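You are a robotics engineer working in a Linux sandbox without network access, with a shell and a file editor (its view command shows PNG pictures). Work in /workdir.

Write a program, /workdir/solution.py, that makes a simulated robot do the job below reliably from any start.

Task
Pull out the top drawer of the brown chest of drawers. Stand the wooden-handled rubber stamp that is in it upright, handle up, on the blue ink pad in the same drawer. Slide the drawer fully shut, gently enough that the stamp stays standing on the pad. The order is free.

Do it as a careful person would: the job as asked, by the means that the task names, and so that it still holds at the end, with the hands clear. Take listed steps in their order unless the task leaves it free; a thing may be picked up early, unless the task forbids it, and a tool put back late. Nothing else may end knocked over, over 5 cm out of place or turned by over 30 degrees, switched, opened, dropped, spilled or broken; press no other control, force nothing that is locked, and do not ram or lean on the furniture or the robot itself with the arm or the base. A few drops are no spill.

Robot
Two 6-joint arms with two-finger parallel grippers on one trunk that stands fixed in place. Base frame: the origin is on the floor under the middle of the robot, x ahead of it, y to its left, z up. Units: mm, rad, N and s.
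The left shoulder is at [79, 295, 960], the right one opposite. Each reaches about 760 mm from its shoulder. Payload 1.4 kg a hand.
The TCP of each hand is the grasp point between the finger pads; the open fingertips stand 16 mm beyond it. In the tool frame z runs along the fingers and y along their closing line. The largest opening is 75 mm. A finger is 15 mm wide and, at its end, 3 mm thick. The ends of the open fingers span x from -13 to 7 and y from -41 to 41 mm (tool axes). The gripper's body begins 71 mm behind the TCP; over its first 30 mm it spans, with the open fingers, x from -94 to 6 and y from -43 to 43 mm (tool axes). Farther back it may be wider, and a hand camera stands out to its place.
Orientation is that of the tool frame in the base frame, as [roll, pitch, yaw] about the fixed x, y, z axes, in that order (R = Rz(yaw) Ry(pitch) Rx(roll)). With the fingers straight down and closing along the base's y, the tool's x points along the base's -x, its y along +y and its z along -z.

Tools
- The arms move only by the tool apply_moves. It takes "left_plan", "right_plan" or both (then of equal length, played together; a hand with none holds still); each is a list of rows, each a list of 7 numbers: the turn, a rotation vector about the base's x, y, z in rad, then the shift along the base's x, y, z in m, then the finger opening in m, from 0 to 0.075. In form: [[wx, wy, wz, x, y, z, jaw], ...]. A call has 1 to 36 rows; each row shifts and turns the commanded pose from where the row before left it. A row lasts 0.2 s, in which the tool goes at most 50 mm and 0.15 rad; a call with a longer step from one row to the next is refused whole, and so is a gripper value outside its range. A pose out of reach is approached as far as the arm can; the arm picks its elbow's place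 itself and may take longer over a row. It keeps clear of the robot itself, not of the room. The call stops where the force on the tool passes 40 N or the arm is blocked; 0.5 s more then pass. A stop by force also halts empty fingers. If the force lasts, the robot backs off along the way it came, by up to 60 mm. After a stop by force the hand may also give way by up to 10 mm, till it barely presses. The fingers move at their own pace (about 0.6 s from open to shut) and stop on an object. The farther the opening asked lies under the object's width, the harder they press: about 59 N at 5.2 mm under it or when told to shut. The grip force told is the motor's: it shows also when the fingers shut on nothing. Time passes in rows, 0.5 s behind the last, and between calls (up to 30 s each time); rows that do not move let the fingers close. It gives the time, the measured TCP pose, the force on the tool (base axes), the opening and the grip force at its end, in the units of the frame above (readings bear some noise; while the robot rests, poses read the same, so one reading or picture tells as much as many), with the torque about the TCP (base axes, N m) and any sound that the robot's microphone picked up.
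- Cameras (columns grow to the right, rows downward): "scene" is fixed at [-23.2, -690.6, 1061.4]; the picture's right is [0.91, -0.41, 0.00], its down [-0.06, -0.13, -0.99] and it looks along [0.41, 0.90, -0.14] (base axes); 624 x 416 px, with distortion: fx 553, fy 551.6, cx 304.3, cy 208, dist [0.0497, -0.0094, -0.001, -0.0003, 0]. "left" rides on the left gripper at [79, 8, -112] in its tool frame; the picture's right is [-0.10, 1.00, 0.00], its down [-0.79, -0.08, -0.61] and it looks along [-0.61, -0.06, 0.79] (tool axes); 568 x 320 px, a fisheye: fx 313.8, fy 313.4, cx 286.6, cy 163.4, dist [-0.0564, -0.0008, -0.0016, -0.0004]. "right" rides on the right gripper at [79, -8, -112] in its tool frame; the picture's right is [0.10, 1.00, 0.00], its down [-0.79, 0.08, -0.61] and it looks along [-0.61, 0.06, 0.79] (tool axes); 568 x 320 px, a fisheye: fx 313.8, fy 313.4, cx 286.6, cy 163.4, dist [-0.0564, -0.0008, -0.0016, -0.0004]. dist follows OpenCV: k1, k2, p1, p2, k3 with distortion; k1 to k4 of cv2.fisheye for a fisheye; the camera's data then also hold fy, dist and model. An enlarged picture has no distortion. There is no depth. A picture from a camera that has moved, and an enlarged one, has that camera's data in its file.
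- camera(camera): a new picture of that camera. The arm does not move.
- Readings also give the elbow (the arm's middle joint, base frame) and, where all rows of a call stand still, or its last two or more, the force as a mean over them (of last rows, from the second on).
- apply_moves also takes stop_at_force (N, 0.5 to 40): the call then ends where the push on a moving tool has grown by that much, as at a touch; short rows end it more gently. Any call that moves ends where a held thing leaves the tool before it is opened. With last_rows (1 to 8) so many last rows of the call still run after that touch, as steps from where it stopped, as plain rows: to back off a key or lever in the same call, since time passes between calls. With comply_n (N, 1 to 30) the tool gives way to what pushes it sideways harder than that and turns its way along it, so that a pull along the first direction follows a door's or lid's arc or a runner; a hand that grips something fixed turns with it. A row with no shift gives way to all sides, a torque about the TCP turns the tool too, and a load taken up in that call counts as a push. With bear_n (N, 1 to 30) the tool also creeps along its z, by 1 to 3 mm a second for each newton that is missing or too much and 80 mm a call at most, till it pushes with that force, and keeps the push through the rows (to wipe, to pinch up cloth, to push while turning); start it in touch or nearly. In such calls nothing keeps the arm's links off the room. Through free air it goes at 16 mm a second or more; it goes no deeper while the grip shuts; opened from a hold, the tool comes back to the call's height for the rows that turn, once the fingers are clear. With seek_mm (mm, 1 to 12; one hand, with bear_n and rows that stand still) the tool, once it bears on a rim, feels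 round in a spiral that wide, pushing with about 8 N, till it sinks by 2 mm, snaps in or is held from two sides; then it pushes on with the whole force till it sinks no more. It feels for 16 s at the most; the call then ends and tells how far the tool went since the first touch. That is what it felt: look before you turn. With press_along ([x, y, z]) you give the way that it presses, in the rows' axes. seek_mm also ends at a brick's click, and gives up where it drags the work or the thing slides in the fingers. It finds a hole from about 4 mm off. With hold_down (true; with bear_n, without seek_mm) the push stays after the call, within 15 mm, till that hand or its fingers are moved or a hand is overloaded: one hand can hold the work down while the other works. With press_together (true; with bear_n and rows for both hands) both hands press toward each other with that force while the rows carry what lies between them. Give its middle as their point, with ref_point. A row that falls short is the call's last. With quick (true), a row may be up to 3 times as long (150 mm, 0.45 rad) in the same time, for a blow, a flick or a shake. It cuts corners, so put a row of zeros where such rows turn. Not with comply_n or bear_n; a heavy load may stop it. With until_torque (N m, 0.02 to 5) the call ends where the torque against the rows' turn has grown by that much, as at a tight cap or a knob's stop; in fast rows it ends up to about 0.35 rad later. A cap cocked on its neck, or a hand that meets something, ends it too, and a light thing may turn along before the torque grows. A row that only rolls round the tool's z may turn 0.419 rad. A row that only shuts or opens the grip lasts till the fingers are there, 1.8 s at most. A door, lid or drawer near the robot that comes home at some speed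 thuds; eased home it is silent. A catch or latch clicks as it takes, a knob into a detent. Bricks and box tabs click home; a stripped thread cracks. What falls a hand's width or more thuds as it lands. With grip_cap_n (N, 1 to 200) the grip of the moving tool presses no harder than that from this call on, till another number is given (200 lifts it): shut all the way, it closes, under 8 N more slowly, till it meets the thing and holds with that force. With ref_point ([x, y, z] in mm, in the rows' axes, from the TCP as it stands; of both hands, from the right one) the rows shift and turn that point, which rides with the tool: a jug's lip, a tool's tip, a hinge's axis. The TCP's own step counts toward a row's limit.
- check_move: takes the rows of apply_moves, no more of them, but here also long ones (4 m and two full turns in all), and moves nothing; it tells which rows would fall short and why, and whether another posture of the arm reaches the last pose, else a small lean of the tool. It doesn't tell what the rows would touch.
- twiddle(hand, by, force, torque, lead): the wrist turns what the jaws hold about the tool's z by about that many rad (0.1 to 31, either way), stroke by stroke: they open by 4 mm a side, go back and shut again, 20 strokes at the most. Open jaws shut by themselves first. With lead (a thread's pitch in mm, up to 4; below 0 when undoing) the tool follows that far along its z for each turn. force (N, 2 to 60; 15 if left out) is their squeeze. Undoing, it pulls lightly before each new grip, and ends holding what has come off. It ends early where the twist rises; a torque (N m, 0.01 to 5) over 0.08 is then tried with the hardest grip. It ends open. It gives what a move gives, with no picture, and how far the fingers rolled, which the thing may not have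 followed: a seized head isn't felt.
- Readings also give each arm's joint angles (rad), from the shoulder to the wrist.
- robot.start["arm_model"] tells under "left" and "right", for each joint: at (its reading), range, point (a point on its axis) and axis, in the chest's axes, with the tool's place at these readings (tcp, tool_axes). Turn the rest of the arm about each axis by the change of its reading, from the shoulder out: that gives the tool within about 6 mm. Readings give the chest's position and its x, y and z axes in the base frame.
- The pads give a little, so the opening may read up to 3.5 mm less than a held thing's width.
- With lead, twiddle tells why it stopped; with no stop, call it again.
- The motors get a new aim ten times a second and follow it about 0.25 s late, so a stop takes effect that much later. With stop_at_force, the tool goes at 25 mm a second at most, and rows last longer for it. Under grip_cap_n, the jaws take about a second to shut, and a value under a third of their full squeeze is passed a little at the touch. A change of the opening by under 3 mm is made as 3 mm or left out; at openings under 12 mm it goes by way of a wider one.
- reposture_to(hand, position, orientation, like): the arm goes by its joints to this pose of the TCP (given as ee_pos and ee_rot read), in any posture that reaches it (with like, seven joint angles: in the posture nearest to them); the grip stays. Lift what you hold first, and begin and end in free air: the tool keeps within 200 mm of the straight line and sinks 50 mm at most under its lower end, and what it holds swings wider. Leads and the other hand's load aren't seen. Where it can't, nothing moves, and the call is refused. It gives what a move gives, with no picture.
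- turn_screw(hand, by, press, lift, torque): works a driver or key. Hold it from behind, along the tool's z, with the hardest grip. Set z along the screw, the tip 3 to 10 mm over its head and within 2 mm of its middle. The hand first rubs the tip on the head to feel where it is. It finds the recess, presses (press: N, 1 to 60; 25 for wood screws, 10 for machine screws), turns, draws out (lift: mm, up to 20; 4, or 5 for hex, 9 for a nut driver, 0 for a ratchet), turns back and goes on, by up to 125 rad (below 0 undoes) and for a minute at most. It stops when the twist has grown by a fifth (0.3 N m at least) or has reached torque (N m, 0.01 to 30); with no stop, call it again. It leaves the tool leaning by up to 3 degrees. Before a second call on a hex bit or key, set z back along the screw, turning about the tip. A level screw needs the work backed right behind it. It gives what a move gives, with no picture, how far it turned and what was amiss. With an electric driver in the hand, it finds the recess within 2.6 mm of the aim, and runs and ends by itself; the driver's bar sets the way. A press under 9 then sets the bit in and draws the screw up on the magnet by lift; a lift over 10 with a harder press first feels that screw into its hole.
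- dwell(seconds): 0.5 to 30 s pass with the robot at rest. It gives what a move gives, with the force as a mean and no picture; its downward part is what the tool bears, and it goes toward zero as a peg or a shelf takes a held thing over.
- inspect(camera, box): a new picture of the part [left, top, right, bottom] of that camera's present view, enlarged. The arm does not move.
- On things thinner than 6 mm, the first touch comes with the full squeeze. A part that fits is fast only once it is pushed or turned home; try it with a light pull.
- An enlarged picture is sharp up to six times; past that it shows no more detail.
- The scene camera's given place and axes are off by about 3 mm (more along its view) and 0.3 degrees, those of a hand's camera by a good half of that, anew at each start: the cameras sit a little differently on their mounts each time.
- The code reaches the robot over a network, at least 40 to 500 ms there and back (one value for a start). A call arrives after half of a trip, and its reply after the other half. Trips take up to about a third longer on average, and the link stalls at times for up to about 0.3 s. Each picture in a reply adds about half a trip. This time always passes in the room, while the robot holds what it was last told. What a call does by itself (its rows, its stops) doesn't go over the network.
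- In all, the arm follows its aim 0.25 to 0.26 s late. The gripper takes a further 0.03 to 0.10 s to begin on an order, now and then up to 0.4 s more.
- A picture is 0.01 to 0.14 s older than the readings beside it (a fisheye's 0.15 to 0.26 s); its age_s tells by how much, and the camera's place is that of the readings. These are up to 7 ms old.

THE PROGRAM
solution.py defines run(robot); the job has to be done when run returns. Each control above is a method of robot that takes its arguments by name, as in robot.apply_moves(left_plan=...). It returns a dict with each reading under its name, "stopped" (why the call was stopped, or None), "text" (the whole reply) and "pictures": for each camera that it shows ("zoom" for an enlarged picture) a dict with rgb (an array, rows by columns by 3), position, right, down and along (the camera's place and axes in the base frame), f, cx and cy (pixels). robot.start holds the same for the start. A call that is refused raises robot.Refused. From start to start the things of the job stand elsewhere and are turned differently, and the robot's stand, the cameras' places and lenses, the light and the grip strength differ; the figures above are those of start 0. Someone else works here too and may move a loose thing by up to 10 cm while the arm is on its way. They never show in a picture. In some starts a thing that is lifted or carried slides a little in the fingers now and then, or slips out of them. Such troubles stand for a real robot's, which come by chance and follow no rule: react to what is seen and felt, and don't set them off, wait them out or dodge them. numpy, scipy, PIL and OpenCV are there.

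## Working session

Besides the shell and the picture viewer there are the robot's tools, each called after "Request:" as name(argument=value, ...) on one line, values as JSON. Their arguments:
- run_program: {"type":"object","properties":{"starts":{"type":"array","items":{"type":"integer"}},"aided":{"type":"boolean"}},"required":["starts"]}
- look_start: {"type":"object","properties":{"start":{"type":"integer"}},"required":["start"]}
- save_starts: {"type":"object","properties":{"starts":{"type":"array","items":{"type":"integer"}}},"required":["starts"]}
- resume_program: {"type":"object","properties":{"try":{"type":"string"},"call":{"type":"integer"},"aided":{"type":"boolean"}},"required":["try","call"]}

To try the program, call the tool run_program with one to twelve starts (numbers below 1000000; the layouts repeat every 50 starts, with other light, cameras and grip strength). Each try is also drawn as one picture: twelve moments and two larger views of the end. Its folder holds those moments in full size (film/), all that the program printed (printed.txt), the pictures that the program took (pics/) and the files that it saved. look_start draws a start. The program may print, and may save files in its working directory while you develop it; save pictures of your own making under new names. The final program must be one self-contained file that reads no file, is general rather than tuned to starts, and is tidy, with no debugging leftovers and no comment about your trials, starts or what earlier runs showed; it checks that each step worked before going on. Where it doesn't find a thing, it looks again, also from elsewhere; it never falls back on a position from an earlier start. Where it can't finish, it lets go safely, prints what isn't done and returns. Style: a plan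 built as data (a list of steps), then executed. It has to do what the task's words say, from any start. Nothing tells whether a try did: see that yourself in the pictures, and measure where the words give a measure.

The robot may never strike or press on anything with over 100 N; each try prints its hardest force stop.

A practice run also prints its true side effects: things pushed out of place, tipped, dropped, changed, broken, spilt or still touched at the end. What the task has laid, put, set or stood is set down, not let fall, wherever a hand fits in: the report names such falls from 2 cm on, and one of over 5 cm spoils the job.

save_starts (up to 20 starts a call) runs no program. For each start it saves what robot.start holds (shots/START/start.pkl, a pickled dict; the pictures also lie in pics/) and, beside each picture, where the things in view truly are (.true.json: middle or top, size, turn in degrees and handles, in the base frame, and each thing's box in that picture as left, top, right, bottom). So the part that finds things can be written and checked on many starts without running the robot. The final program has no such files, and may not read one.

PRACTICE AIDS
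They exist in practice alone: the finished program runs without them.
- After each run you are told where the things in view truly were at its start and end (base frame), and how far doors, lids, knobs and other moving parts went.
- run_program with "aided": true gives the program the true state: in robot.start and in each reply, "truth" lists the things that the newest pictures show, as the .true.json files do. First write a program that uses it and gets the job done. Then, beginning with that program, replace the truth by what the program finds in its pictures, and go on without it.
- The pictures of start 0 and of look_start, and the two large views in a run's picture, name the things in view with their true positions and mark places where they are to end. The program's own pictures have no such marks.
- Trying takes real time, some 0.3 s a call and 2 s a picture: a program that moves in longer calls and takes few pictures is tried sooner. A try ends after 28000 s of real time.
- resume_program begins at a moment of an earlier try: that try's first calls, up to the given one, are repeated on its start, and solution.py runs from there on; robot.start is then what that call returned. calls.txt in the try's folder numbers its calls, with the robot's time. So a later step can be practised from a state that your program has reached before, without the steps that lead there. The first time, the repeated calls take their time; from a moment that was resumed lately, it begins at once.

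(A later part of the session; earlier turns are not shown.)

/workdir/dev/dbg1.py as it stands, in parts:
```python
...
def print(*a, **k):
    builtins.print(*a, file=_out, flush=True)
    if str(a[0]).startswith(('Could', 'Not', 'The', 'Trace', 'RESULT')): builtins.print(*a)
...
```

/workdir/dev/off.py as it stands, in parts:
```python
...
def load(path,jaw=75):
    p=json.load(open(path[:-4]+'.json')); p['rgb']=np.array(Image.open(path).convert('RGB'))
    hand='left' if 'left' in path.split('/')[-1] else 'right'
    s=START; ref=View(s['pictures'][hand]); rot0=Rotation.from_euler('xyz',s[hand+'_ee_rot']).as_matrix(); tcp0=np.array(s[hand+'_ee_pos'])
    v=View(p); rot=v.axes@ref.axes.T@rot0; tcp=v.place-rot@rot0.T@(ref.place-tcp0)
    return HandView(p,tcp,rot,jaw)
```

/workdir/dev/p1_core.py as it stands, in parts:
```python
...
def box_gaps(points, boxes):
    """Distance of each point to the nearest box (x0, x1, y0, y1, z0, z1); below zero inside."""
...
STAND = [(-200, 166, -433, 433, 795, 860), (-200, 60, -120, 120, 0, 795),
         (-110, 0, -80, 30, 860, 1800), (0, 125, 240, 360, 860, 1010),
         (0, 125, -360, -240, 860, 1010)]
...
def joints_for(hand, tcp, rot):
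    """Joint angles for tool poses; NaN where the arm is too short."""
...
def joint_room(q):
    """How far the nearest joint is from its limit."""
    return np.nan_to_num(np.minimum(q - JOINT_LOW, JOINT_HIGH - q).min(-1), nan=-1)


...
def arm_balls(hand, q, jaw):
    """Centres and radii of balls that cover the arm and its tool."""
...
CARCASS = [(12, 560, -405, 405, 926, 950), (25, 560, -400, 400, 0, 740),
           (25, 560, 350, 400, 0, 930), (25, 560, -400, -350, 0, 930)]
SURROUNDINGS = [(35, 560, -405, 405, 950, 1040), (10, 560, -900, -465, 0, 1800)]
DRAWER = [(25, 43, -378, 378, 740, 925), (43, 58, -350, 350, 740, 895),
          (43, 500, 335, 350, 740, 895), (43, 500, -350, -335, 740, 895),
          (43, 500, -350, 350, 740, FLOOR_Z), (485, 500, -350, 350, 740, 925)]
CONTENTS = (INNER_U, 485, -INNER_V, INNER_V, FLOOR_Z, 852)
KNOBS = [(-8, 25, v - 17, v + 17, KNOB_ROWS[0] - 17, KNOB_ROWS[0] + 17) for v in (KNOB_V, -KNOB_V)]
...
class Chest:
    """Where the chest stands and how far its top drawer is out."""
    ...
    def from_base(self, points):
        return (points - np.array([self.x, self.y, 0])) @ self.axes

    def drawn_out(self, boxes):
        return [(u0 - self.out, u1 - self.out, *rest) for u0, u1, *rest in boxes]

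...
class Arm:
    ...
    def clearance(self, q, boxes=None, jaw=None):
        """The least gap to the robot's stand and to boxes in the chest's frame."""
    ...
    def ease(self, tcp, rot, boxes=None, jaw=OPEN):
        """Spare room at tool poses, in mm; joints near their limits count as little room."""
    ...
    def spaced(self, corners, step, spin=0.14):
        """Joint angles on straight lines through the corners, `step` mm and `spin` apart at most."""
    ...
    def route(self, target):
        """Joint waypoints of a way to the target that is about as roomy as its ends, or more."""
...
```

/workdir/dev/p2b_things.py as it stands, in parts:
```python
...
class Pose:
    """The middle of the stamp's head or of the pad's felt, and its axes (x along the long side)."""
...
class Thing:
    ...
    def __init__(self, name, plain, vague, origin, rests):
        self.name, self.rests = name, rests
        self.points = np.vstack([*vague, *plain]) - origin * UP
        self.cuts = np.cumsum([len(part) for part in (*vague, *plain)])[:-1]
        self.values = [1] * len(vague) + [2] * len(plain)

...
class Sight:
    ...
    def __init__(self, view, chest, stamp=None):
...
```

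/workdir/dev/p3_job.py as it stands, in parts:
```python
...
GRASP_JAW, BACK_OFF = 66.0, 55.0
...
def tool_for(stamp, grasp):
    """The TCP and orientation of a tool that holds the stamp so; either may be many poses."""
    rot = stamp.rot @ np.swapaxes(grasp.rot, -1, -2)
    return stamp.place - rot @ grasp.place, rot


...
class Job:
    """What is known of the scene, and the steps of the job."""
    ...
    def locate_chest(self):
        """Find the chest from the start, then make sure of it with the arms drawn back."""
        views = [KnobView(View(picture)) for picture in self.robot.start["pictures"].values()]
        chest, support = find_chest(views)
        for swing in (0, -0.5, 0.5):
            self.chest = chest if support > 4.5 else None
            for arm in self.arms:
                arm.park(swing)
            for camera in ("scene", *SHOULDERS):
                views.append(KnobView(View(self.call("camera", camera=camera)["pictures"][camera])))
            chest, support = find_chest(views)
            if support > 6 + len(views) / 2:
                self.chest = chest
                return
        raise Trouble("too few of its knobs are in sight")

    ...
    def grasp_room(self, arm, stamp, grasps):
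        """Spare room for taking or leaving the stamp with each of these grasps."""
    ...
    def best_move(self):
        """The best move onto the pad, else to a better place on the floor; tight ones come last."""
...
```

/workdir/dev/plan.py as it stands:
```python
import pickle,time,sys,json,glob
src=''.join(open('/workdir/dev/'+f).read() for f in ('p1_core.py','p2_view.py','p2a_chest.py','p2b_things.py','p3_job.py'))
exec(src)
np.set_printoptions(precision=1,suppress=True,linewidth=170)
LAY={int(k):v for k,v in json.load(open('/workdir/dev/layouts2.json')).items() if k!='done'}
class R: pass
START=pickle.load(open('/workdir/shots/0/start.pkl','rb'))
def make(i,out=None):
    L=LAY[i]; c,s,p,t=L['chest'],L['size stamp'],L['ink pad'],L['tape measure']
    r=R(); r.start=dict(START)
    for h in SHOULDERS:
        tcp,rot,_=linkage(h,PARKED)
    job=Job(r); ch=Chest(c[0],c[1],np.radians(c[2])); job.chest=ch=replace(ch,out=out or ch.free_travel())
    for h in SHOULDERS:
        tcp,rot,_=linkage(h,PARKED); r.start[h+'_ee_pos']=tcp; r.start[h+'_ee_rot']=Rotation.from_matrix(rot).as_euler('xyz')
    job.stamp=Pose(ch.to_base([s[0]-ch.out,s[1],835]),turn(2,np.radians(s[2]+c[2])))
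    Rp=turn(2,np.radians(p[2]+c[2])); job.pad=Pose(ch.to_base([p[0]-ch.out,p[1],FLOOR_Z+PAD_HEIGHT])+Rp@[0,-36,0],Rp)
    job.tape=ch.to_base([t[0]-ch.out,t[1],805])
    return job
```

```bash
cd /workdir; sed -n '/STEP slide the drawer shut/,$p' runs/033_start33/out.txt | cut -c1-220; echo; cut -c1-200 runs/033_start83/out.txt | grep -v '^  .*camera' | sed -n '/STEP find the stamp/,/STEP slide/p'
```

```text
STEP slide the drawer shut
hold face left [  9.  60. 830.] [ 0.7 -0.7 -0.3] 0.0
  76 t=169 l trace/travel/come_near n=36 at [433.8 140.6 846.9] off [ 0.5  2.4 -1. ] F [1.  1.9 5. ] w 0.0  
  77 t=170 l trace/travel/come_near n=1 at [433.7 140.5 847. ] off [ 0.4  2.3 -0.9] F [1.4 1.9 3.5] w 0.0  
  78 t=173 l trace/glide/take_drawer n=10 at [474.2  99.5 830.5] off [-3.9  4.8  0.5] F [-8.4  5.8  5.2] w 0.0  
  79 t=176 l slide/move_drawer/shut_drawer n=13 at [509.1  64.7 828.9] off [ 31.  -30.   -1.1] F [-13.4  10.9   3.6] w 0.0  
  80 t=178 l slide/move_drawer/shut_drawer n=9 at [541.9  32.8 829.6] off [ 63.8 -61.9  -0.4] F [-16.5  13.6   3.8] w 0.0  
  81 t=181 l slide/move_drawer/shut_drawer n=9 at [575.6  -0.9 830.7] off [ 97.5 -95.6   0.7] F [-15.6  10.6   1.6] w 0.0  
  82 t=183 l slide/move_drawer/shut_drawer n=9 at [608.8 -33.4 831.4] off [ 130.7 -128.1    1.4] F [-15.8  13.4   1.4] w 0.0  
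  83 t=184 l slide/move_drawer/shut_drawer n=4 at [621.7 -46.4 831.6] off [ 143.6 -141.1    1.6] F [-19.2  13.9   1. ] w 0.0  
  84 t=187 l slide/ease_home/move_drawer n=9 at [622.3 -47.2 832.4] off [ 144.2 -141.9    2.4] F [-11.8  11.1  -0.6] w 0.0  
  85 t=189 l slide/ease_home/move_drawer n=7 at [622.6 -47.7 832.6] off [ 144.5 -142.4    2.6] F [-13.6  12.2  -0.2] w 0.0  
  86 t=191 l slide/ease_home/move_drawer n=7 at [623.4 -49.  833.2] off [ 145.3 -143.7    3.2] F [-13.4  12.5  -0.9] w 0.0  
  87 t=193 l slide/ease_home/move_drawer n=6 at [625.  -50.8 833.4] off [ 146.9 -145.5    3.4] F [-13.5  12.1  -1.3] w 0.0  
  88 t=194 l slide/ease_home/move_drawer n=5 at [626.3 -52.2 833.5] off [ 148.2 -146.9    3.5] F [-15.3  13.7  -1.5] w 0.0  
  89 t=196 l slide/ease_home/move_drawer n=6 at [629.  -54.7 835.5] off [ 150.9 -149.4    5.5] F [-11.9  12.3  -2.4] w 0.0  
  90 t=198 l slide/ease_home/move_drawer n=5 at [631.9 -58.8 838.8] off [ 153.8 -153.5    8.8] F [-13.6  12.8  -2. ] w 0.0  
  91 t=199 l slide/ease_home/move_drawer n=5 at [635.5 -62.5 839.9] off [ 157.4 -157.2    9.9] F [-14.4  13.5  -1.7] w 0.0  [('heard', 'click')]
  92 t=200 l slide/ease_home/move_drawer n=6 at [632.7 -59.  829.3] off [ 154.6 -153.7   -0.7] F [ 2.5 -1.3 -1. ] w 0.0 stopped in row 5 (left hand): the force on the tool passed its limit at 40 N (the readings are from 
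  93 reposture_to command/slide/ease_home/move_drawer/shut_drawer [('top ches', -0.0, ''), ('size sta', [811.0, -261.0, 822.0], 0), ('ink pad', [855.0, -261.0, 777.0], 0)]
Could not slide the drawer shut: the left arm was stopped (stopped in row 5 (left hand): the force on the tool passed its limit at 40 N (the readings are from after the stop); the commanded pose is now the measured one).
  94 t=202 l relax/let_go/run n=1 at [633.8 -58.3 830.3] off [-0.1 -0.2  0. ] F [ 1.4 -0.5  0.4] w 0.0  
  95 t=203 l grip/release/let_go n=2 at [633.8 -58.3 830.3] off [0. 0. 0.] F [ 0.8 -0.3 -1.7] w 0.0  
  96 t=205 l trace/glide/release n=6 at [602.6 -32.5 834.4] off [-3.5 -0.7 -7.4] F [ 3.5 -3.3 -1.8] w 0.0  
  97 t=211 l trace/park/withdraw n=24 at [ 224.7  299.7 1069.9] off [-0.9 -0.3  1.3] F [ 0.5 -1.5  2. ] w 0.0  
STEP slide the drawer shut
hold face left [  9.  60. 830.] [ 0.7 -0.7 -0.3] 0.0
  98 t=216 l trace/travel/come_near n=23 at [586.5 -15.  845.5] off [-3.4 -1.3 -2.4] F [-2.7  1.4  2.9] w 0.0  
  99 t=217 l settle/come_near/take_drawer n=2 at [589.2 -15.1 848.9] off [-0.7 -1.4  1. ] F [-2.7  1.1  2.6] w 0.0  
  100 t=220 l trace/glide/take_drawer n=10 at [633.3 -57.4 832.3] off [-1.5 -0.2  2.3] F [-5.6  3.6  1.3] w 0.0  
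  101 t=226 l slide/ease_home/move_drawer n=29 at [635.4 -60.8 838. ] off [ 0.6 -3.6  8. ] F [-6.   4.3  0.2] w 0.0  
  102 t=228 l slide/ease_home/move_drawer n=4 at [635.5 -60.9 837.7] off [ 0.7 -3.7  7.7] F [-12.9   9.3   2.1] w 0.0  
  103 t=229 l relax/move_drawer/shut_drawer n=4 at [635.5 -59.5 836.5] off [ 0.7 -2.3  6.5] F [ 2.5 -1.1 -1. ] w 0.0  
  104 t=230 l grip/release/move_drawer n=2 at [635.5 -59.5 836.3] off [ 0.   0.  -0.2] F [0.7 0.5 0.4] w 0.0  
  105 t=232 l trace/glide/release n=6 at [606.1 -34.  838.2] off [-1.7 -1.4 -8.7] F [ 4.2 -3.  -2.9] w 0.0  
STATE [591.5 -98.7 -44.1   0. ] False
STEP take the hands clear
  106 t=238 l trace/park/withdraw n=24 at [ 224.7  298.5 1066.9] off [-0.9 -1.5 -1.7] F [ 1.7 -0.7  2. ] w 0.0  
STATE [591.5 -98.7 -44.1   0. ] False
The stamp stands on the ink pad and the drawer is shut.

STEP find the stamp and the ink pad
  19 t=44 l trace/park/travel n=24 at [ 224.7  300.2 1068.4] off [-0.9  0.2 -0.2] F [-0.1 -1.  -1.4] w 74.8  
  20 t=47 r trace/travel/face n=10 at [ 260.5 -169.4  984.7] off [-0.  -0.6 -4.7] F [ 1.  -1.   2.7] w 75.0  
seen {'stamp': 'm0.88 s0.88 o0.4'}
  22 t=53 r trace/travel/face n=19 at [ 312.4 -185.6  957.9] off [-0.4 -0.8 -1.4] F [-0.4 -2.1  0.9] w 75.0  
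seen {'ink pad': 'm0.93 s0.85 o0.4'}
  24 t=60 r trace/travel/face n=25 at [497.9 -68.4 948.2] off [-0.7 -0.7  5.1] F [-2.7 -0.9 -0.3] w 75.0  
seen {'ink pad': 'm0.96 s1.00 o0.7'}
  26 t=64 r trace/travel/face n=14 at [ 389.3 -193.9  996.5] off [-0.  -0.8 -1.2] F [2.3 0.7 2.4] w 75.0  
seen {'stamp': 'm0.95 s0.96 o0.2', 'ink pad': 'm0.91 s0.99 o0.1'}
STATE [587.1 -98.1 -45.1 215. ] (array([  20.3, -176.4,  835. ]), 54) (array([ 59.6,  29.5, 782.5]), -75) [ -55.1 -225.8  805. ]
STEP pick up the stamp
move right pad z [ 0.2 -0.8 -0.6] [ 0.6 -0.5 -0.6] [ 49.6  29.5 848.5] -10
  28 t=75 r trace/travel/come_near n=36 at [ 473.  -191.8  904.5] off [ 6.7  3.6 31.8] F [ 0.9 -0.4 -2.8] w 66.0 stopped in row 36 (right hand): the arm was blocked; the commanded pose is now the meas
  29 reposture_to command/trace/travel/come_near/take_stamp [('top ches', 216.0, ''), ('size sta', [480.0, -235.0, 808.0], 0), ('ink pad', [699.0, -108.0, 777.0], 0)]
Could not pick up the stamp: the right arm was stopped (stopped in row 36 (right hand): the arm was blocked; the commanded pose is now the measured one).
  30 t=83 r trace/park/withdraw n=28 at [ 224.5 -302.4 1068.6] off [-1.1 -2.4 -0. ] F [0.7 1.2 1.4] w 66.0  
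STEP find the stamp and the ink pad
  31 t=86 r trace/travel/face n=9 at [ 259.9 -170.   988.6] off [-0.6 -1.2 -0.8] F [ 0.7 -0.9  1.8] w 75.0  
seen {'stamp': 'm0.89 s0.89 o0.4', 'ink pad': 'm0.77 s0.23 o0.0'}
  33 t=92 r trace/travel/face n=22 at [ 335.  -161.3  959.8] off [-2.6 -1.2  0.5] F [0.1 0.3 2.2] w 75.0  
seen {'ink pad': 'm0.93 s0.87 o0.5'}
  35 t=98 r trace/travel/face n=23 at [503.6 -72.8 945.8] off [ 0.9 -2.1  2.8] F [-0.6  0.6  0.7] w 75.0  
seen {'ink pad': 'm0.96 s1.00 o0.5'}
  37 t=104 r trace/travel/face n=17 at [ 392.  -194.2  997. ] off [ 1.1 -1.7 -0.3] F [ 0.5 -0.7  1.5] w 75.0  
seen {'stamp': 'm0.95 s0.96 o0.2', 'ink pad': 'm0.91 s1.00 o0.1'}
STATE [587.1 -98.1 -45.1 215. ] (array([  20. , -175.9,  835. ]), 54) (array([ 56.3,  27.2, 782.5]), -75) [ -27.5 -240.6  805. ]
STEP pick up the stamp
move right pad z [ 0.2 -0.8 -0.6] [ 0.6 -0.5 -0.6] [ 56.3  27.2 848.5] -10
  39 t=112 r trace/travel/come_near n=25 at [ 463.  -187.6  880.8] off [-0.8 -1.7  0.7] F [-5.2 -4.9 -0.1] w 66.0  
follow stamp m0.98 s0.97 o1.1 [ 5.3 -0.6  2.1]
  41 t=114 r trace/glide/take_stamp n=5 at [ 473.2 -208.4  863.9] off [-0.9 -1.4 -1.5] F [ 3.   3.6 -0.5] w 66.0  
  42 t=116 r trace/glide/take_stamp n=6 at [ 480.  -238.3  837.8] off [-1.5 -0.8 -2.8] F [ 6.6  5.  -2.6] w 66.0  
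  43 t=117 r settle/take_stamp/action n=2 at [ 481.2 -237.2  840.9] off [-0.3  0.3  0.3] F [ 0.4  2.1 -1.6] w 66.0  
follow stamp m0.98 s0.87 o1.0 [0.4 1.  1.8]
  45 t=118 r grip/take_stamp/action n=2 at [ 482.1 -237.1  841.7] off [0.6 0.4 1.1] F [ 2.5  2.3 -0.1] w 29.0  
  46 t=121 r trace/glide/take_stamp n=8 at [ 480.2 -237.6  876.7] off [-1.9 -0.5 -3. ] F [ 0.2  0.7 -1.7] w 29.0  
held m0.91 s0.64 o0.2 [ 0.1 -0.7 -1.5] [-1.9  0.8 -1.4]
STATE [587.1 -98.1 -45.1 215. ] (array([  23.9, -174. ,  871.6]), 53) (array([ 56.3,  27.2, 782.5]), -75) [ -27.5 -240.6  805. ]
STEP stand the stamp on the pad
move right pad z [ 0.2 -0.8 -0.6] [ 0.7 -0.4 -0.6] [ 46.3  27.2 848.5] -10
peeked
move right pad z [ 0.2 -0.8 -0.6] [ 0.7 -0.4 -0.6] [ 46.3  27.2 848.5] -10
  48 t=126 r trace/put_stamp/action n=19 at [ 637.7 -112.6  877.7] off [-0.6 -0.5 -0.3] F [-5.7 -3.   1.2] w 29.0  
held m1.00 s0.08 o0.2 [ 0.3 -1.1 -0.1] [ 0.1 -3.2 -1.3]
follow ink pad m0.43 s0.01 o0.4 [ 8.1 -0.6  0.5]
  50 t=128 r trace/glide/put_stamp n=2 at [ 637.1 -113.6  876.1] off [-1.2 -1.5 -1.9] F [ 2.9  3.1 -0.9] w 29.0  
  51 t=129 r settle/put_stamp/action n=2 at [ 637.7 -113.2  873.6] off [-0.6 -1.1 -4.4] F [ 3.9  3.2 -1.2] w 29.0  
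  52 t=130 r settle/put_stamp/action n=2 at [ 637.1 -114.5  876.3] off [-1.2 -2.4 -1.7] F [-0.2 -0.8 -2.2] w 29.0  
  53 t=131 r settle/put_stamp/action n=2 at [ 637.2 -112.7  876.2] off [-1.1 -0.6 -1.8] F [ 9.6  7.  -2.4] w 29.0  
  54 t=132 r trace/glide/set_down n=3 at [ 637.8 -112.1  874.7] off [-0.5 -0.   1.7] F [-4.3 -4.4  0.7] w 29.0  
  55 t=134 r trace/glide/set_down n=4 at [ 636.3 -113.1  867. ] off [-2. -1. -1.] F [-0.6 -0.9  1.9] w 29.0  
  56 t=135 r trace/glide/set_down n=3 at [ 635.1 -113.9  859.6] off [-3.2 -1.8 -3.4] F [-4.6 -4.   0.2] w 29.0  
  57 t=136 r trace/glide/set_down n=3 at [ 638.8 -112.2  858.9] off [ 0.5 -0.1  0.9] F [-3.2 -1.1  0.1] w 29.0  
  58 t=137 r trace/glide/set_down n=3 at [ 637.5 -112.2  854.5] off [-0.8 -0.1  1.5] F [-0.4 -0.7  2.1] w 29.0  
  59 t=139 r trace/glide/set_down n=4 at [ 638.5 -112.6  854. ] off [ 0.2 -0.5  6. ] F [-6.8 -4.2  2.9] w 29.0  
  60 t=140 r relax/put_stamp/action n=2 at [ 638.2 -113.   854.8] off [-0.1 -0.9  6.8] F [-4.5 -3.7  0.5] w 29.0  
  61 t=142 r grip/release/put_stamp n=2 at [ 638.  -112.8  854.8] off [-0.2  0.2  0. ] F [-0.3  0.8 -0.4] w 66.0  
  62 t=144 r trace/glide/release n=7 at [600.9 -90.  882.4] off [-1.2 -1.1 -6.5] F [ 4.7  3.8 -2.1] w 66.0  
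STATE [587.1 -98.1 -45.1 215. ] (array([ 46.3,  27.2, 848.5]), 95) (array([ 56.3,  27.2, 782.5]), -75) [ -27.5 -240.6  805. ]
STEP see that the stamp stands on the pad
  63 t=154 r trace/park/travel n=36 at [ 294.  -284.8 1105.7] off [68.4 15.2 37.1] F [1.  1.5 0.3] w 66.0  
  64 t=155 r trace/park/travel n=5 at [ 223.9 -303.3 1067.8] off [-1.7 -3.3 -0.8] F [0.9 0.5 2.2] w 66.0  
  65 t=161 l trace/travel/face n=22 at [531.7 -38.8 941.8] off [-0.5 -0.7 -3.3] F [-5.4  6.3 -1.6] w 74.8  
follow stamp m0.98 s0.93 o2.5 [-1.6 -1.2  1.8]
follow ink pad m0.82 s0.28 o0.8 [10.7  1.2  2.1]
STATE [587.1 -98.1 -45.1 215. ] (array([ 43.7,  19.1, 848.5]), 95) (array([ 62.7,  33.6, 782.5]), -77) [ -27.5 -240.6  805. ]
RESULT [ -8.6 -22.4] 7.4
STEP see that its sole is within the felt
Could not see that its sole is within the felt: the stamp is too near the felt's edge.
  67 t=167 l trace/park/withdraw n=20 at [ 224.7  300.9 1066.1] off [-0.9  0.9 -2.5] F [ 1.2 -2.2  2.2] w 74.8  
STEP pick up the stamp
move right pad z [ 0.6 -0.5 -0.6] [ 0.6 -0.5 -0.6] [ 52.7  33.6 848.5] -10
  68 t=176 r trace/travel/come_near n=33 at [582.3 -81.  906.1] off [ 2.  -1.3  4.4] F [-1.4 -1.3  0.8] w 66.0  
  69 t=176 r settle/come_near/take_stamp n=2 at [580.3 -79.1 901.2] off [ 0.   0.6 -0.5] F [ 2.8  3.9 -0.4] w 66.0  
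follow stamp m0.93 s0.97 o2.3 [9.4 6.4 1.5]
  71 t=179 r trace/glide/take_stamp n=7 at [615.1 -92.8 881.1] off [-0.1 -1.3  2.7] F [-6.1 -4.2  1.7] w 66.0  
  72 t=181 r trace/glide/take_stamp n=7 at [ 640.7 -110.9  854.9] off [-0.  -1.1  1.4] F [-6.5 -4.7  0.6] w 66.0  
follow stamp m0.97 s0.16 o0.5 [-2.1  3.7  0.2]
  74 t=183 r trace/glide/take_stamp n=2 at [ 638.5 -108.4  854.6] off [-0.1 -2.3  0.9] F [-0.9 -1.6 -0.3] w 66.0  
  75 t=184 r settle/take_stamp/action n=2 at [ 639.  -105.4  854. ] off [0.4 0.7 0.3] F [ 4.   2.2 -0.5] w 66.0  
follow stamp m0.99 s0.32 o0.5 [-0.2 -4.8  0.2]
  77 t=185 r trace/glide/take_stamp n=2 at [ 637.2 -111.3  846.7] off [-1.2 -0.4 -7.2] F [ 6.1  5.6 -1.2] w 66.0  
  78 t=186 r settle/take_stamp/action n=2 at [ 638.3 -110.1  854.3] off [-0.1  0.8  0.4] F [ 5.6  4.9 -2. ] w 66.0  
follow stamp m0.94 s0.19 o0.3 [0.1 3.5 0.2]
  80 t=188 r grip/take_stamp/action n=2 at [ 638.5 -111.1  854.1] off [ 0.1 -0.2  0.2] F [2.2 1.8 0.1] w 29.0  
  81 t=190 r trace/glide/take_stamp n=6 at [ 636.2 -113.8  869.7] off [-2.3 -2.7 -8.9] F [-1.  -1.2 -2.7] w 29.0  
held m0.88 s0.08 o0.5 [ 1.1  0.1 -0.1] [ 2.5 -4.3  1.1]
STATE [587.1 -98.1 -45.1 215. ] (array([ 45.4,  24.2, 866.2]), 94) (array([ 61.6,  45. , 782.5]), -77) [ -27.5 -240.6  805. ]
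STEP stand the stamp on the pad
move right pad z [ 0.6 -0.5 -0.6] [ 0.6 -0.5 -0.6] [ 51.6  45.  848.5] -10
peeked
move right pad z [ 0.6 -0.5 -0.6] [ 0.6 -0.5 -0.6] [ 51.6  45.  848.5] -10
  83 t=192 r trace/put_stamp/action n=4 at [ 656.  -103.3  881.9] off [0.8 0.2 5.4] F [2.  2.2 1.7] w 29.0  
  84 t=193 r settle/put_stamp/action n=2 at [ 653.1 -105.4  868.4] off [-2.1 -1.9 -8.1] F [-3.5 -2.1  0.9] w 29.0  
  85 t=194 r settle/put_stamp/action n=2 at [ 656.4 -103.5  875.5] off [ 1.2 -0.  -1. ] F [ 8.8  8.1 -2.8] w 29.0  
held m0.00 s0.00 o0.0 [0. 0. 0.] [0. 0. 0.]
follow ink pad m0.53 s0.00 o0.1 [ 3.5 -3.8  0.1]
  87 t=196 r trace/glide/put_stamp n=2 at [ 653.6 -104.7  870.3] off [-1.6 -1.2 -6.2] F [ 1.1  0.2 -0.8] w 29.0  
  88 t=197 r settle/put_stamp/action n=2 at [ 653.9 -104.3  872.9] off [-1.3 -0.8 -3.6] F [-3.2 -2.6 -0.6] w 29.0  
  89 t=198 r settle/put_stamp/action n=2 at [ 657.3 -102.9  880.6] off [2.1 0.6 4.1] F [-1.6 -1.1 -2. ] w 29.0  
  90 t=199 r settle/put_stamp/action n=2 at [ 655.2 -104.   881.9] off [ 0.  -0.5  5.4] F [ 4.1  3.3 -1.9] w 29.0  
  91 t=201 r trace/glide/set_down n=5 at [ 654.  -103.   871.7] off [-1.2  0.5  0.2] F [-3.9 -1.6  0.7] w 29.0  
  92 t=202 r trace/glide/set_down n=3 at [ 653.  -105.2  860.9] off [-2.2 -1.7 -5.6] F [1.7 1.6 0. ] w 29.0  
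  93 t=203 r trace/glide/set_down n=2 at [ 654.6 -104.3  860.7] off [-0.6 -0.8 -0.8] F [-8.9 -6.1  0.8] w 29.0  
  94 t=204 r trace/glide/set_down n=3 at [ 653.4 -104.4  854.1] off [-1.8 -0.9 -2.4] F [-5.1 -2.7 -0.8] w 29.0  
  95 t=206 r trace/glide/set_down n=3 at [ 655.8 -103.7  853.6] off [ 0.6 -0.2  2.1] F [-5.7 -3.9  1. ] w 29.0  
  96 t=207 r trace/glide/set_down n=4 at [ 656.3 -103.   852.3] off [1.1 0.5 5.8] F [3.3 3.  2. ] w 29.0  
  97 t=208 r relax/put_stamp/action n=2 at [ 656.5 -102.9  852.2] off [1.3 0.6 5.7] F [-10.4  -6.4   1.7] w 29.0  
  98 t=209 r grip/release/put_stamp n=2 at [ 656.5 -103.1  852.6] off [-0.  -0.2  0.4] F [-1.7 -1.1  0.4] w 66.0  
  99 t=211 r trace/glide/release n=7 at [618.9 -79.5 878.3] off [-2.2 -2.1 -7.6] F [ 5.2  3.7 -1.7] w 66.0  
STATE [587.1 -98.1 -45.1 215. ] (array([ 51.6,  45. , 848.5]), 94) (array([ 61.6,  45. , 782.5]), -77) [ -27.5 -240.6  805. ]
STEP see that the stamp stands on the pad
  100 t=221 r trace/park/travel n=36 at [ 290.6 -308.1 1100.2] off [65.  -8.1 31.6] F [2.7 1.7 4.3] w 66.0  
  101 t=222 r trace/park/travel n=4 at [ 227.1 -301.  1071.2] off [ 1.5 -1.   2.6] F [ 0.  -0.2  2.2] w 66.0  
  102 t=227 l trace/travel/face n=20 at [547.8   2.9 945.3] off [-0.6  2.3  0.2] F [-5.1  3.1 -1.1] w 74.8  
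follow stamp m0.91 s0.86 o0.5 [-5.2 -8.3  2.2]
follow ink pad m0.82 s0.26 o0.4 [ 0.9 -4.8  2.8]
STATE [587.1 -98.1 -45.1 215. ] (array([ 51.5,  34.5, 848.5]), 95) (array([ 67.8,  32.6, 782.5]), -76) [ -27.5 -240.6  805. ]
RESULT [-14.9  -6.9] -5.5
STEP see that its sole is within the felt
STATE [587.1 -98.1 -45.1 215. ] (array([ 51.5,  34.5, 848.5]), 95) (array([ 67.8,  32.6, 782.5]), -76) [ -27.5 -240.6  805. ]
STEP slide the drawer shut
```

```bash
cd /workdir/dev; cat > t52.py <<'E'
import pickle,glob,numpy as np
np.set_printoptions(precision=1,suppress=True,linewidth=170)
for f in sorted(glob.glob('/workdir/runs/0[23][0-9]_start*/log.pkl')):
    L=pickle.load(open(f,'rb'))
    S=[(i,e) for i,e in enumerate(L) if 'shut_drawer' in e[0] and 'slide' in e[0] and len(e)>2 and e[2].get('hand')]
    k=[j for j,(i,e) in enumerate(S) if 'click' in str(e[1].get('heard'))]
    if not k: continue
    h=S[k[0]][1][2]['hand'][0]; yaw=S[0][1][2]['chest'][2]; d=np.array([np.cos(yaw),np.sin(yaw),0])
    T=S[k[0]-1:k[0]+3]
    u=np.array([np.dot(e[1][h+'_ee_pos'],d) for i,e in T]); F=np.array([np.dot(e[1][h+'_force'],d) for i,e in T])
    tr=[[t.get('now') for t in e[1].get('truth',[]) if t['name']=='top chest drawer'] for i,e in T]
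    n=sum('ease_home' in e[0] for i,e in S[:k[0]+1])
    print(f.split('/')[-2],n,np.diff(u),F,sum(tr,[]), 'STOP'*any(e[1]['stopped'] for i,e in T))
E
python t52.py
```

```text
020_start25 6 [1.8] [-16.3 -23.6] [1.4, -0.0] 
020_start28 7 [5.3 0.1] [-19.3 -22.2 -27.9] [5.8, -0.0, -0.0] 
020_start29 7 [3.7 0.5] [-16.4 -22.6 -25.7] [3.2, -0.0, -0.0] 
020_start3 4 [4.3 0.5] [-19.6 -23.1 -27.1] [3.8, -0.0, -0.0] 
020_start6 6 [4.3 0.5] [-18.6 -20.1 -25.6] [3.8, -0.0, -0.0] 
022_start1 7 [3.4 0.4] [-16.4 -22.2 -28.9] [3.2, -0.0, -0.0] 
022_start21 6 [5.7 0.5] [-19.2 -22.9 -28.8] [5.4, -0.0, -0.0] 
022_start24 6 [8.7 0.6] [-15.6 -17.  -28.1] [8.5, -0.0, -0.0] 
022_start26 4 [6.3 0.8] [-17.7 -20.  -25.8] [6.9, 0.4, -0.0] 
022_start27 3 [4.7 1.3] [-16.7 -16.4 -20.2] [5.9, 1.2, -0.0] 
022_start4 5 [4.5 0.4] [-18.  -18.4 -27.8] [4.1, -0.0, -0.0] 
023_start20 6 [7.6 1.2] [-16.7 -18.2 -24.6] [8.5, 0.7, -0.0] 
023_start8 7 [4.  0.5] [-16.3 -14.3 -22.1] [4.3, 0.1, -0.0] 
024_start50 5 [7.  1.4] [-18.4 -17.1 -24.6] [7.4, 0.7, -0.0] 
024_start52 5 [2.8 0.6] [-17.3 -23.9 -27.3] [2.4, -0.0, -0.0] 
024_start53 4 [5.9 1.4] [-18.4 -18.6 -24.5] [6.6, 0.9, -0.0] 
024_start57 4 [6.9 1. ] [-16.6 -16.5 -23.3] [7.4, 0.5, -0.0] 
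024_start59 7 [ 1.4 -3.9] [-18.2   1.4 -19.1] [4.6, -0.0, -0.0] STOP
024_start67 6 [2.5 0.4] [-20.8 -22.7 -23.1] [1.7, -0.0, -0.0] 
024_start73 7 [4.8 1.6] [-19.9 -16.9 -25.8] [6.2, 1.0, -0.0] 
024_start78 7 [5.6 1.6] [-18.4 -18.2 -24.9] [6.7, 0.9, -0.0] 
025_start110 8 [5.5] [-19.6 -25.3] [5.7, -0.0] 
025_start111 9 [2.6 0.3] [-17.9 -23.8 -29.5] [2.4, -0.0, -0.0] 
025_start112 6 [6.8 1.3] [-20.8 -20.  -28.2] [7.6, 0.6, -0.0] 
025_start113 5 [4.3 0.5] [-15.1 -20.1 -23. ] [4.0, -0.0, -0.0] 
025_start114 6 [4.2 0.7] [-16.  -19.5 -24.1] [3.9, -0.0, -0.0] 
025_start115 5 [3.5] [-19.4 -24.8] [3.2, -0.0] 
025_start116 7 [2.3 0.4] [-15.8 -21.  -27. ] [2.1, -0.0, -0.0] 
025_start119 7 [4.1 0.4] [-18.9 -22.6 -27.8] [4.0, -0.0, -0.0] 
025_start122 10 [5.3 0.3] [-17.4 -20.1 -26.8] [5.2, -0.0, -0.0] 
025_start125 8 [3.6 0.4] [-17.  -19.6 -24. ] [3.3, -0.0, -0.0] 
025_start128 9 [3.1 0.3] [-16.9 -23.8 -27.5] [2.6, -0.0, -0.0] 
025_start129 6 [5.7 0.4] [-18.7 -20.7 -25.8] [5.8, 0.2, -0.0] 
026_start154 6 [3.1] [-20.9 -25.6] [2.9, -0.0] 
026_start156 6 [2.4] [-19.3 -25.3] [2.1, -0.0] 
026_start160 8 [6.3] [-20.5 -26. ] [6.7, -0.0] 
026_start170 7 [7.7 1.2] [-21.  -21.2 -28.5] [8.2, 0.6, -0.0] 
026_start171 5 [3.3 0.8] [-17.1 -23.1 -27. ] [3.3, -0.0, -0.0] 
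026_start177 4 [3.5 0.5] [-17.  -22.3 -23.2] [3.1, -0.0, -0.0] 
027_start154 6 [4.5 0.5] [-18.1 -23.6 -29.5] [3.9, -0.0, -0.0] 
027_start177 4 [1.8] [-16.6 -20.1] [1.7, -0.0] 
027_start201 10 [3.3 0.3] [-19.4 -21.8 -29.9] [3.3, -0.0, -0.0] 
027_start217 5 [2.7 0.6] [-15.5 -21.8 -25.3] [2.7, -0.0, -0.0] 
027_start223 6 [3.2 0.3] [-18.2 -23.  -27.6] [2.9, -0.0, -0.0] 
027_start228 8 [3.4] [-19.8 -28.3] [2.9, -0.0] 
030_start317 5 [4.3 0.5] [-19.1 -21.4 -25.2] [4.1, -0.0, -0.0] 
030_start353 4 [2.3 0.6] [-19.3 -23.2 -23.8] [1.5, -0.0, -0.0] 
030_start367 8 [4.5 0.5] [-19.  -19.3 -27.7] [4.4, 0.0, -0.0] 
030_start373 7 [6.7 1.2] [-17.3 -19.2 -27.6] [7.5, 0.7, -0.0] 
030_start375 7 [2.5] [-18.7 -26.5] [1.9, -0.0] 
030_start377 4 [5.8 1.4] [-16.7 -18.2 -24.3] [5.9, 0.1, -0.0] 
030_start378 8 [2.8 0.5] [-16.1 -22.6 -28.1] [2.2, -0.0, -0.0] 
031_start304 6 [4.7 0.4] [-16.8 -21.8 -29.6] [4.5, -0.0, -0.0] 
031_start354 3 [1.8] [-16.7 -19.4] [1.7, 0.1] 
031_start401 6 [5.3 0.5] [-17.4 -19.4 -26.9] [5.3, 0.2, -0.0] 
031_start404 7 [ 5.5 -4.3  2.3] [-16.5 -19.7  -1.3  -9.8] [5.0, -0.0, -0.0, -0.0] STOP
031_start410 8 [4.5] [-18.7 -27.3] [4.5, -0.0] 
031_start417 5 [3.3 0.4] [-17.4 -22.8 -25.3] [3.0, -0.0, -0.0] 
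031_start423 8 [2.] [-18.5 -24.3] [1.5, -0.0] 
031_start454 5 [4.5 0.6] [-17.4 -18.6 -26.7] [4.5, 0.1, -0.0] 
033_start33 8 [ 5.2 -4.4  3.2] [-18.7 -19.7   2.7  -7.3] [5.4, 0.0, -0.0, -0.0] STOP
033_start83 10 [3.4] [-17.5 -34. ] [2.9, -0.0] 
```

```bash
cd /workdir/dev; cat > t53.py <<'E'
from plan import *
L=pickle.load(open('/workdir/runs/033_start83/log.pkl','rb'))
r=L[27][1]; print(r['text'][:1500]); print(L[26][1]['right_ee_pos'],L[26][1]['right_joint angles'])
ch=Chest(*L[27][2]['chest'])
tcp=np.array(r['right_ee_pos']); rot=Rotation.from_euler('xyz',r['right_ee_rot']).as_matrix()
np.set_printoptions(precision=2)
q=joints_for('right',tcp,rot); print(q,joint_room(q))
c,rad=arm_balls('right',q,66)
for name,boxes in (('carcass',CARCASS),('surr',SURROUNDINGS),('drawer',ch.drawn_out(DRAWER+KNOBS)),('cont',ch.drawn_out([CONTENTS]))):
    g=box_gaps(ch.from_base(c),boxes)-rad; print(name,g.min(),g.argmin(),len(g))
g=box_gaps(c,STAND)-rad; print(g.min(),g.argmin())
E
python t53.py; ls ../runs/033_start83/film; grep -l 'blocked' ../runs/*/printed.txt
```

```text
clock: 74.9
left_ee_pos: [224.9, 300.1, 1068.3]
left_ee_rot: [-3.14, 0.496, -3.136]
left_force: [-0.5, 0.6, 0.2]
left_torque: [-0.03, 0.01, -0.02]
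left_grip_width: 74.8
left_grasp_force: 0.2
left_joint angles: [-0.002, -0.607, 0.0, 1.906, 1.347, 1.569, 0.002]
left_elbow: [-71.0, 299.8, 1177.1]
right_ee_pos: [473.0, -191.8, 904.5]
right_ee_rot: [-2.74, -0.92, -1.737]
right_force: [0.9, -0.4, -2.8]
right_torque: [0.03, 0.02, -0.07]
right_grip_width: 66.0
right_grasp_force: 0.2
right_joint angles: [0.618, 1.016, 0.0, 1.07, 1.461, 2.489, -0.785]
right_elbow: [259.2, -158.1, 1098.9]
right joints allow a turn about the tool's z of: [0.524, -1.222]
the right forearm leant on something, up to 12 N
chest position: [-0.1, -0.1, 960.0]
chest axes: [[1.0, 0.0, 0.0], [0.0, 1.0, 0.0], [0.0, 0.0, 1.0]]
stops so far: 1
stopped in row 36 (right hand): the arm was blocked; the commanded pose is now the measured one
00_0s.png
01_16s.png
02_27s.png
03_53s.png
04_83s.png
05_112s.png
06_126s.png
07_154s.png
08_185s.png
09_221s.png
10_253s.png
11_285s.png
../runs/020_start27/printed.txt
../runs/024_start73/printed.txt
../runs/027_start177/printed.txt
../runs/029_start317/printed.txt
../runs/033_start83/printed.txtTraceback (most recent call last):
  File "/workdir/dev/t53.py", line 3, in <module>
    r=L[27][1]; print(r['text'][:1500]); print(L[26][1]['right_ee_pos'],L[26][1]['right_joint angles'])
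                                               ~~~~~~~~^^^^^^^^^^^^^^^^
KeyError: 'right_ee_pos'
```

```bash
cd /workdir/dev; cat > t53.py <<'E'
from plan import *
import re
np.set_printoptions(precision=2)
for f in sorted(glob.glob('/workdir/runs/0[23][0-9]_start*/log.pkl')):
    L=pickle.load(open(f,'rb'))
    for i,e in enumerate(L):
        r=e[1]; t=[l for l in r.get('text','').split('\n') if 'leant' in l or 'blocked' in l or 'struck' in l]
        if not t or not e[2].get('hand'): continue
        h=e[2]['hand'][0]; ch=Chest(*e[2]['chest'])
        tcp=np.array(r[h+'_ee_pos']); rot=Rotation.from_euler('xyz',r[h+'_ee_rot']).as_matrix()
        q=joints_for(h,tcp,rot); c,rad=arm_balls(h,q,r[h+'_grip_width'])
        out=[]
        for name,boxes in (('carc',CARCASS),('surr',SURROUNDINGS),('drawer',ch.drawn_out(DRAWER+KNOBS))):
            g=box_gaps(ch.from_base(c),boxes)-rad; out.append(f'{name} {g.min():.0f}@{g.argmin()-len(g)}')
        g=box_gaps(c,STAND)-rad; out.append(f'stand {g.min():.0f}@{g.argmin()-len(g)}')
        print(f.split('/')[-2],i+1,e[0][8:50],[x[:60] for x in t]); print('    ',q,out)
E
python t53.py
```

```text
020_start27 48 slide/ease_out/move_drawer/open_drawer ['stopped in row 4 (left hand): the arm was blocked (hand on s']
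     [-0.66 -0.03  2.19  0.72 -0.26  0.95] ['carc 272@-1', 'surr 269@-1', 'drawer -15@-31', 'stand 93@-8']
023_start8 111 trace/glide/take_stamp/action ['the right forearm leant on something, up to 16 N']
     [ 0.36  0.77  1.44  0.96  0.51 -1.92] ['carc -9@-1', 'surr -1@-1', 'drawer 23@-49', 'stand 69@-8']
023_start8 112 relax/let_go/run/run ['the right forearm leant on something, up to 9 N']
     [ 0.35  0.76  1.44  0.95  0.5  -1.91] ['carc -6@-1', 'surr -1@-1', 'drawer 25@-49', 'stand 69@-8']
024_start73 35 slide/ease_out/move_drawer/open_drawer ['stopped in row 4 (right hand): the arm was blocked (hand on ']
     [ 0.51  0.12  2.05  0.77  0.29 -1.06] ['carc 259@-1', 'surr 257@-1', 'drawer -10@-49', 'stand 92@-8']
027_start177 50 slide/ease_out/move_drawer/open_drawer ['stopped in row 6 (left hand): the arm was blocked (hand on s']
     [-0.67 -0.03  2.19  0.72 -0.26  0.95] ['carc 272@-1', 'surr 269@-1', 'drawer -11@-35', 'stand 93@-8']
033_start83 28 trace/travel/come_near/take_stamp ['the right forearm leant on something, up to 12 N', 'stopped in row 36 (right hand): the arm was blocked; the com']
     [ 0.62  1.02  1.07  1.46 -0.92 -0.78] ['carc 8@-33', 'surr 40@-33', 'drawer -11@-1', 'stand 60@-8']
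```

```bash
cd /workdir/dev; cat > t54.py <<'E'
from plan import *
np.set_printoptions(precision=2)
L=pickle.load(open('/workdir/runs/033_start83/log.pkl','rb'))
e=L[27]; r=R(); r.start=dict(START); r.start.update({k:v for k,v in L[25][1].items() if k!='pictures'})
job=Job.__new__(Job); job.__init__(type('r',(),{'start':START})); job.readings=r.start
job.chest=Chest(*e[2]['chest']); job.stamp=Pose(*e[2]['stamp']); job.pad=Pose(*e[2]['pad']); job.tape=e[2]['tape']
m=job.best_move(); arm=m.arm; arm.jaw=GRASP_JAW
tcp,rot=tool_for(job.stamp,m.grasp); print(tcp,rot[:,2],job.grasp_room(arm,job.stamp,replace(m.grasp,rot=m.grasp.rot[None])),job.grasp_room(arm,m.goal,replace(m.grasp,rot=m.grasp.rot[None])))
backs=-np.outer([80,67,55],rot[:,2]); ea=arm.ease(tcp+backs,rot,jaw=66); print(ea); back=backs[ea.clip(None,20).argmax()]
target=joints_for('right',tcp+back,rot); print(target,tcp+back)
for k in range(6):
    job.rng=np.random.default_rng(k)
    p=arm.spaced(arm.route(target),32,.11); print(len(p),np.round(arm.clearance(p)).astype(int)[-20:])
E
python t54.py
```

```text
[ 475.99 -237.4   838.54] [ 0.18 -0.76 -0.62] [-10.91] [-4.91]
[  -inf   -inf -30.96]
[ 0.6   1.07  1.06  1.45 -0.82 -0.79] [ 466.32 -195.38  872.69]
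39 [ 86  84  81  78  76  73  71  68  66  58  50  45  38  28  13   6   2  -2 -17 -31]
30 [ 81  76  71  66  64  63  64  67  68  67  66  65  65  59  34  20  11   5  -9 -31]
28 [ 85  86  85  84  83  82  81  81  77  73  70  64  56  49  30  20   8   5  -9 -31]
51 [ 92  91  89  87  85  82  79  67  51  40  36  33  30  18   3   0   3   6 -13 -31]
38 [ 93  92  91  90  88  85  82  78  75  71  64  57  46  30  17  11   6   7 -13 -31]
25 [ 78  78  76  74  69  66  65  64  64  58  53  48  34  21  11   7   6   1 -15 -31]
```

```bash
cd /workdir/dev; cat > t55.py <<'E'
from plan import *
for i in sorted(LAY):
    L=LAY[i]; c,s,p,t=L['chest'],L['size stamp'],L['ink pad'],L['tape measure']
    j=make(i); ch=j.chest
    print(i,np.round(c),'out',ch.out,'stamp u,v',np.round(ch.from_base(j.stamp.place)[:2]),round(s[2]),'felt',np.round(ch.from_base(j.pad.place)[:2]),round(p[2]),'tape',np.round(ch.from_base(j.tape)[:2]))
E
python t55.py; ls -d ../runs/*_start5 ../runs/*_start18 ../runs/*_start55 ../runs/*_start68 ../runs/*_start105 ../runs/*_start118 2>/dev/null
```

```text
0 [585.   0.   0.] out 343.0 stamp u,v [-240. -146.] -48 felt [-145.   61.] -155 tape [-200. -281.]
1 [635. -50.   0.] out 343.0 stamp u,v [-254.  137.] -162 felt [-61. 242.] 136 tape [-199.  -90.]
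2 [635.   0.   0.] out 343.0 stamp u,v [-207.   10.] -175 felt [-172.  146.] -28 tape [-199. -219.]
3 [585. -50.   0.] out 343.0 stamp u,v [-92.  99.] 52 felt [-93. 195.] -11 tape [-199.  -92.]
4 [ 590. -590.  -45.] out 343.0 stamp u,v [-168.   18.] -73 felt [ -2. 223.] -175 tape [ -76. -250.]
5 [590. -96. -45.] out 226.0 stamp u,v [127. -80.] -80 felt [ 72. 146.] 143 tape [ 112. -250.]
6 [ 585. -100.    0.] out 343.0 stamp u,v [-195. -183.] 84 felt [-204.  133.] 13 tape [-200. -303.]
7 [585.   0.   0.] out 343.0 stamp u,v [-236.  -55.] 102 felt [-177.  157.] -70 tape [-149. -250.]
8 [535. -50.   0.] out 343.0 stamp u,v [-177.   14.] -133 felt [-81. 150.] 68 tape [-200. -108.]
9 [635.   0.   0.] out 343.0 stamp u,v [-182.   68.] 115 felt [-161.  283.] 163 tape [-199. -129.]
10 [ 585. -100.    0.] out 343.0 stamp u,v [-82. -91.] -105 felt [-225.   66.] -174 tape [-159. -250.]
11 [585. -50.   0.] out 343.0 stamp u,v [-175.   57.] 105 felt [-151.  162.] -19 tape [-199.  -99.]
12 [635.   0.   0.] out 343.0 stamp u,v [-222.   80.] 169 felt [-191.  176.] 1 tape [-199. -149.]
13 [ 535. -100.    0.] out 343.0 stamp u,v [-137.  -39.] 158 felt [-55. 181.] 75 tape [ -75. -250.]
14 [535.   0.   0.] out 343.0 stamp u,v [-110. -170.] -54 felt [-123.   94.] 154 tape [ -28. -250.]
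15 [635. -50.   0.] out 343.0 stamp u,v [-199.   23.] 143 felt [-178.  211.] -64 tape [-199. -138.]
16 [535.   0.   0.] out 343.0 stamp u,v [-230.   82.] 42 felt [-145.  201.] -92 tape [-200. -137.]
17 [635. 100.   0.] out 343.0 stamp u,v [ -5. -35.] 106 felt [-87. 187.] -154 tape [ -79. -250.]
18 [590. -96. -45.] out 226.0 stamp u,v [ 40. -83.] 154 felt [102.  77.] 43 tape [ -49. -250.]
19 [ 585. -100.    0.] out 343.0 stamp u,v [-150.  -66.] -175 felt [-63. 202.] 129 tape [-152. -250.]
20 [585.   0.   0.] out 343.0 stamp u,v [-188. -115.] 154 felt [-107.   50.] -110 tape [-199. -302.]
21 [585. -50.   0.] out 343.0 stamp u,v [-181.  -54.] 132 felt [-150.  160.] -1 tape [-199. -194.]
22 [ 535. -100.    0.] out 343.0 stamp u,v [-239.   69.] 0 felt [-91. 159.] 179 tape [-200. -141.]
23 [ 635. -100.    0.] out 343.0 stamp u,v [-125.  -86.] -151 felt [-97. 195.] -22 tape [-200. -159.]
24 [ 535. -100.    0.] out 343.0 stamp u,v [-238.  -23.] 68 felt [-76.  30.] -12 tape [-199. -283.]
25 [535.   0.   0.] out 343.0 stamp u,v [ -97. -102.] -107 felt [-54.  47.] 71 tape [-199. -214.]
26 [635. -50.   0.] out 343.0 stamp u,v [-253.   19.] 95 felt [-157.  176.] -21 tape [-200.  -65.]
27 [585.   0.   0.] out 343.0 stamp u,v [ -90. -131.] 88 felt [-108.  181.] -152 tape [-122. -250.]
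28 [ 585. -100.    0.] out 343.0 stamp u,v [-217.  169.] 32 felt [-239.  276.] -90 tape [-200.  -54.]
29 [585. -50.   0.] out 343.0 stamp u,v [-126.  -59.] 151 felt [-174.  146.] -38 tape [-108. -250.]
../runs/007_start5
../runs/008_start18
../runs/009_start5
../runs/013_start5
../runs/020_start18
../runs/020_start5
../runs/028_start18
../runs/028_start5
```

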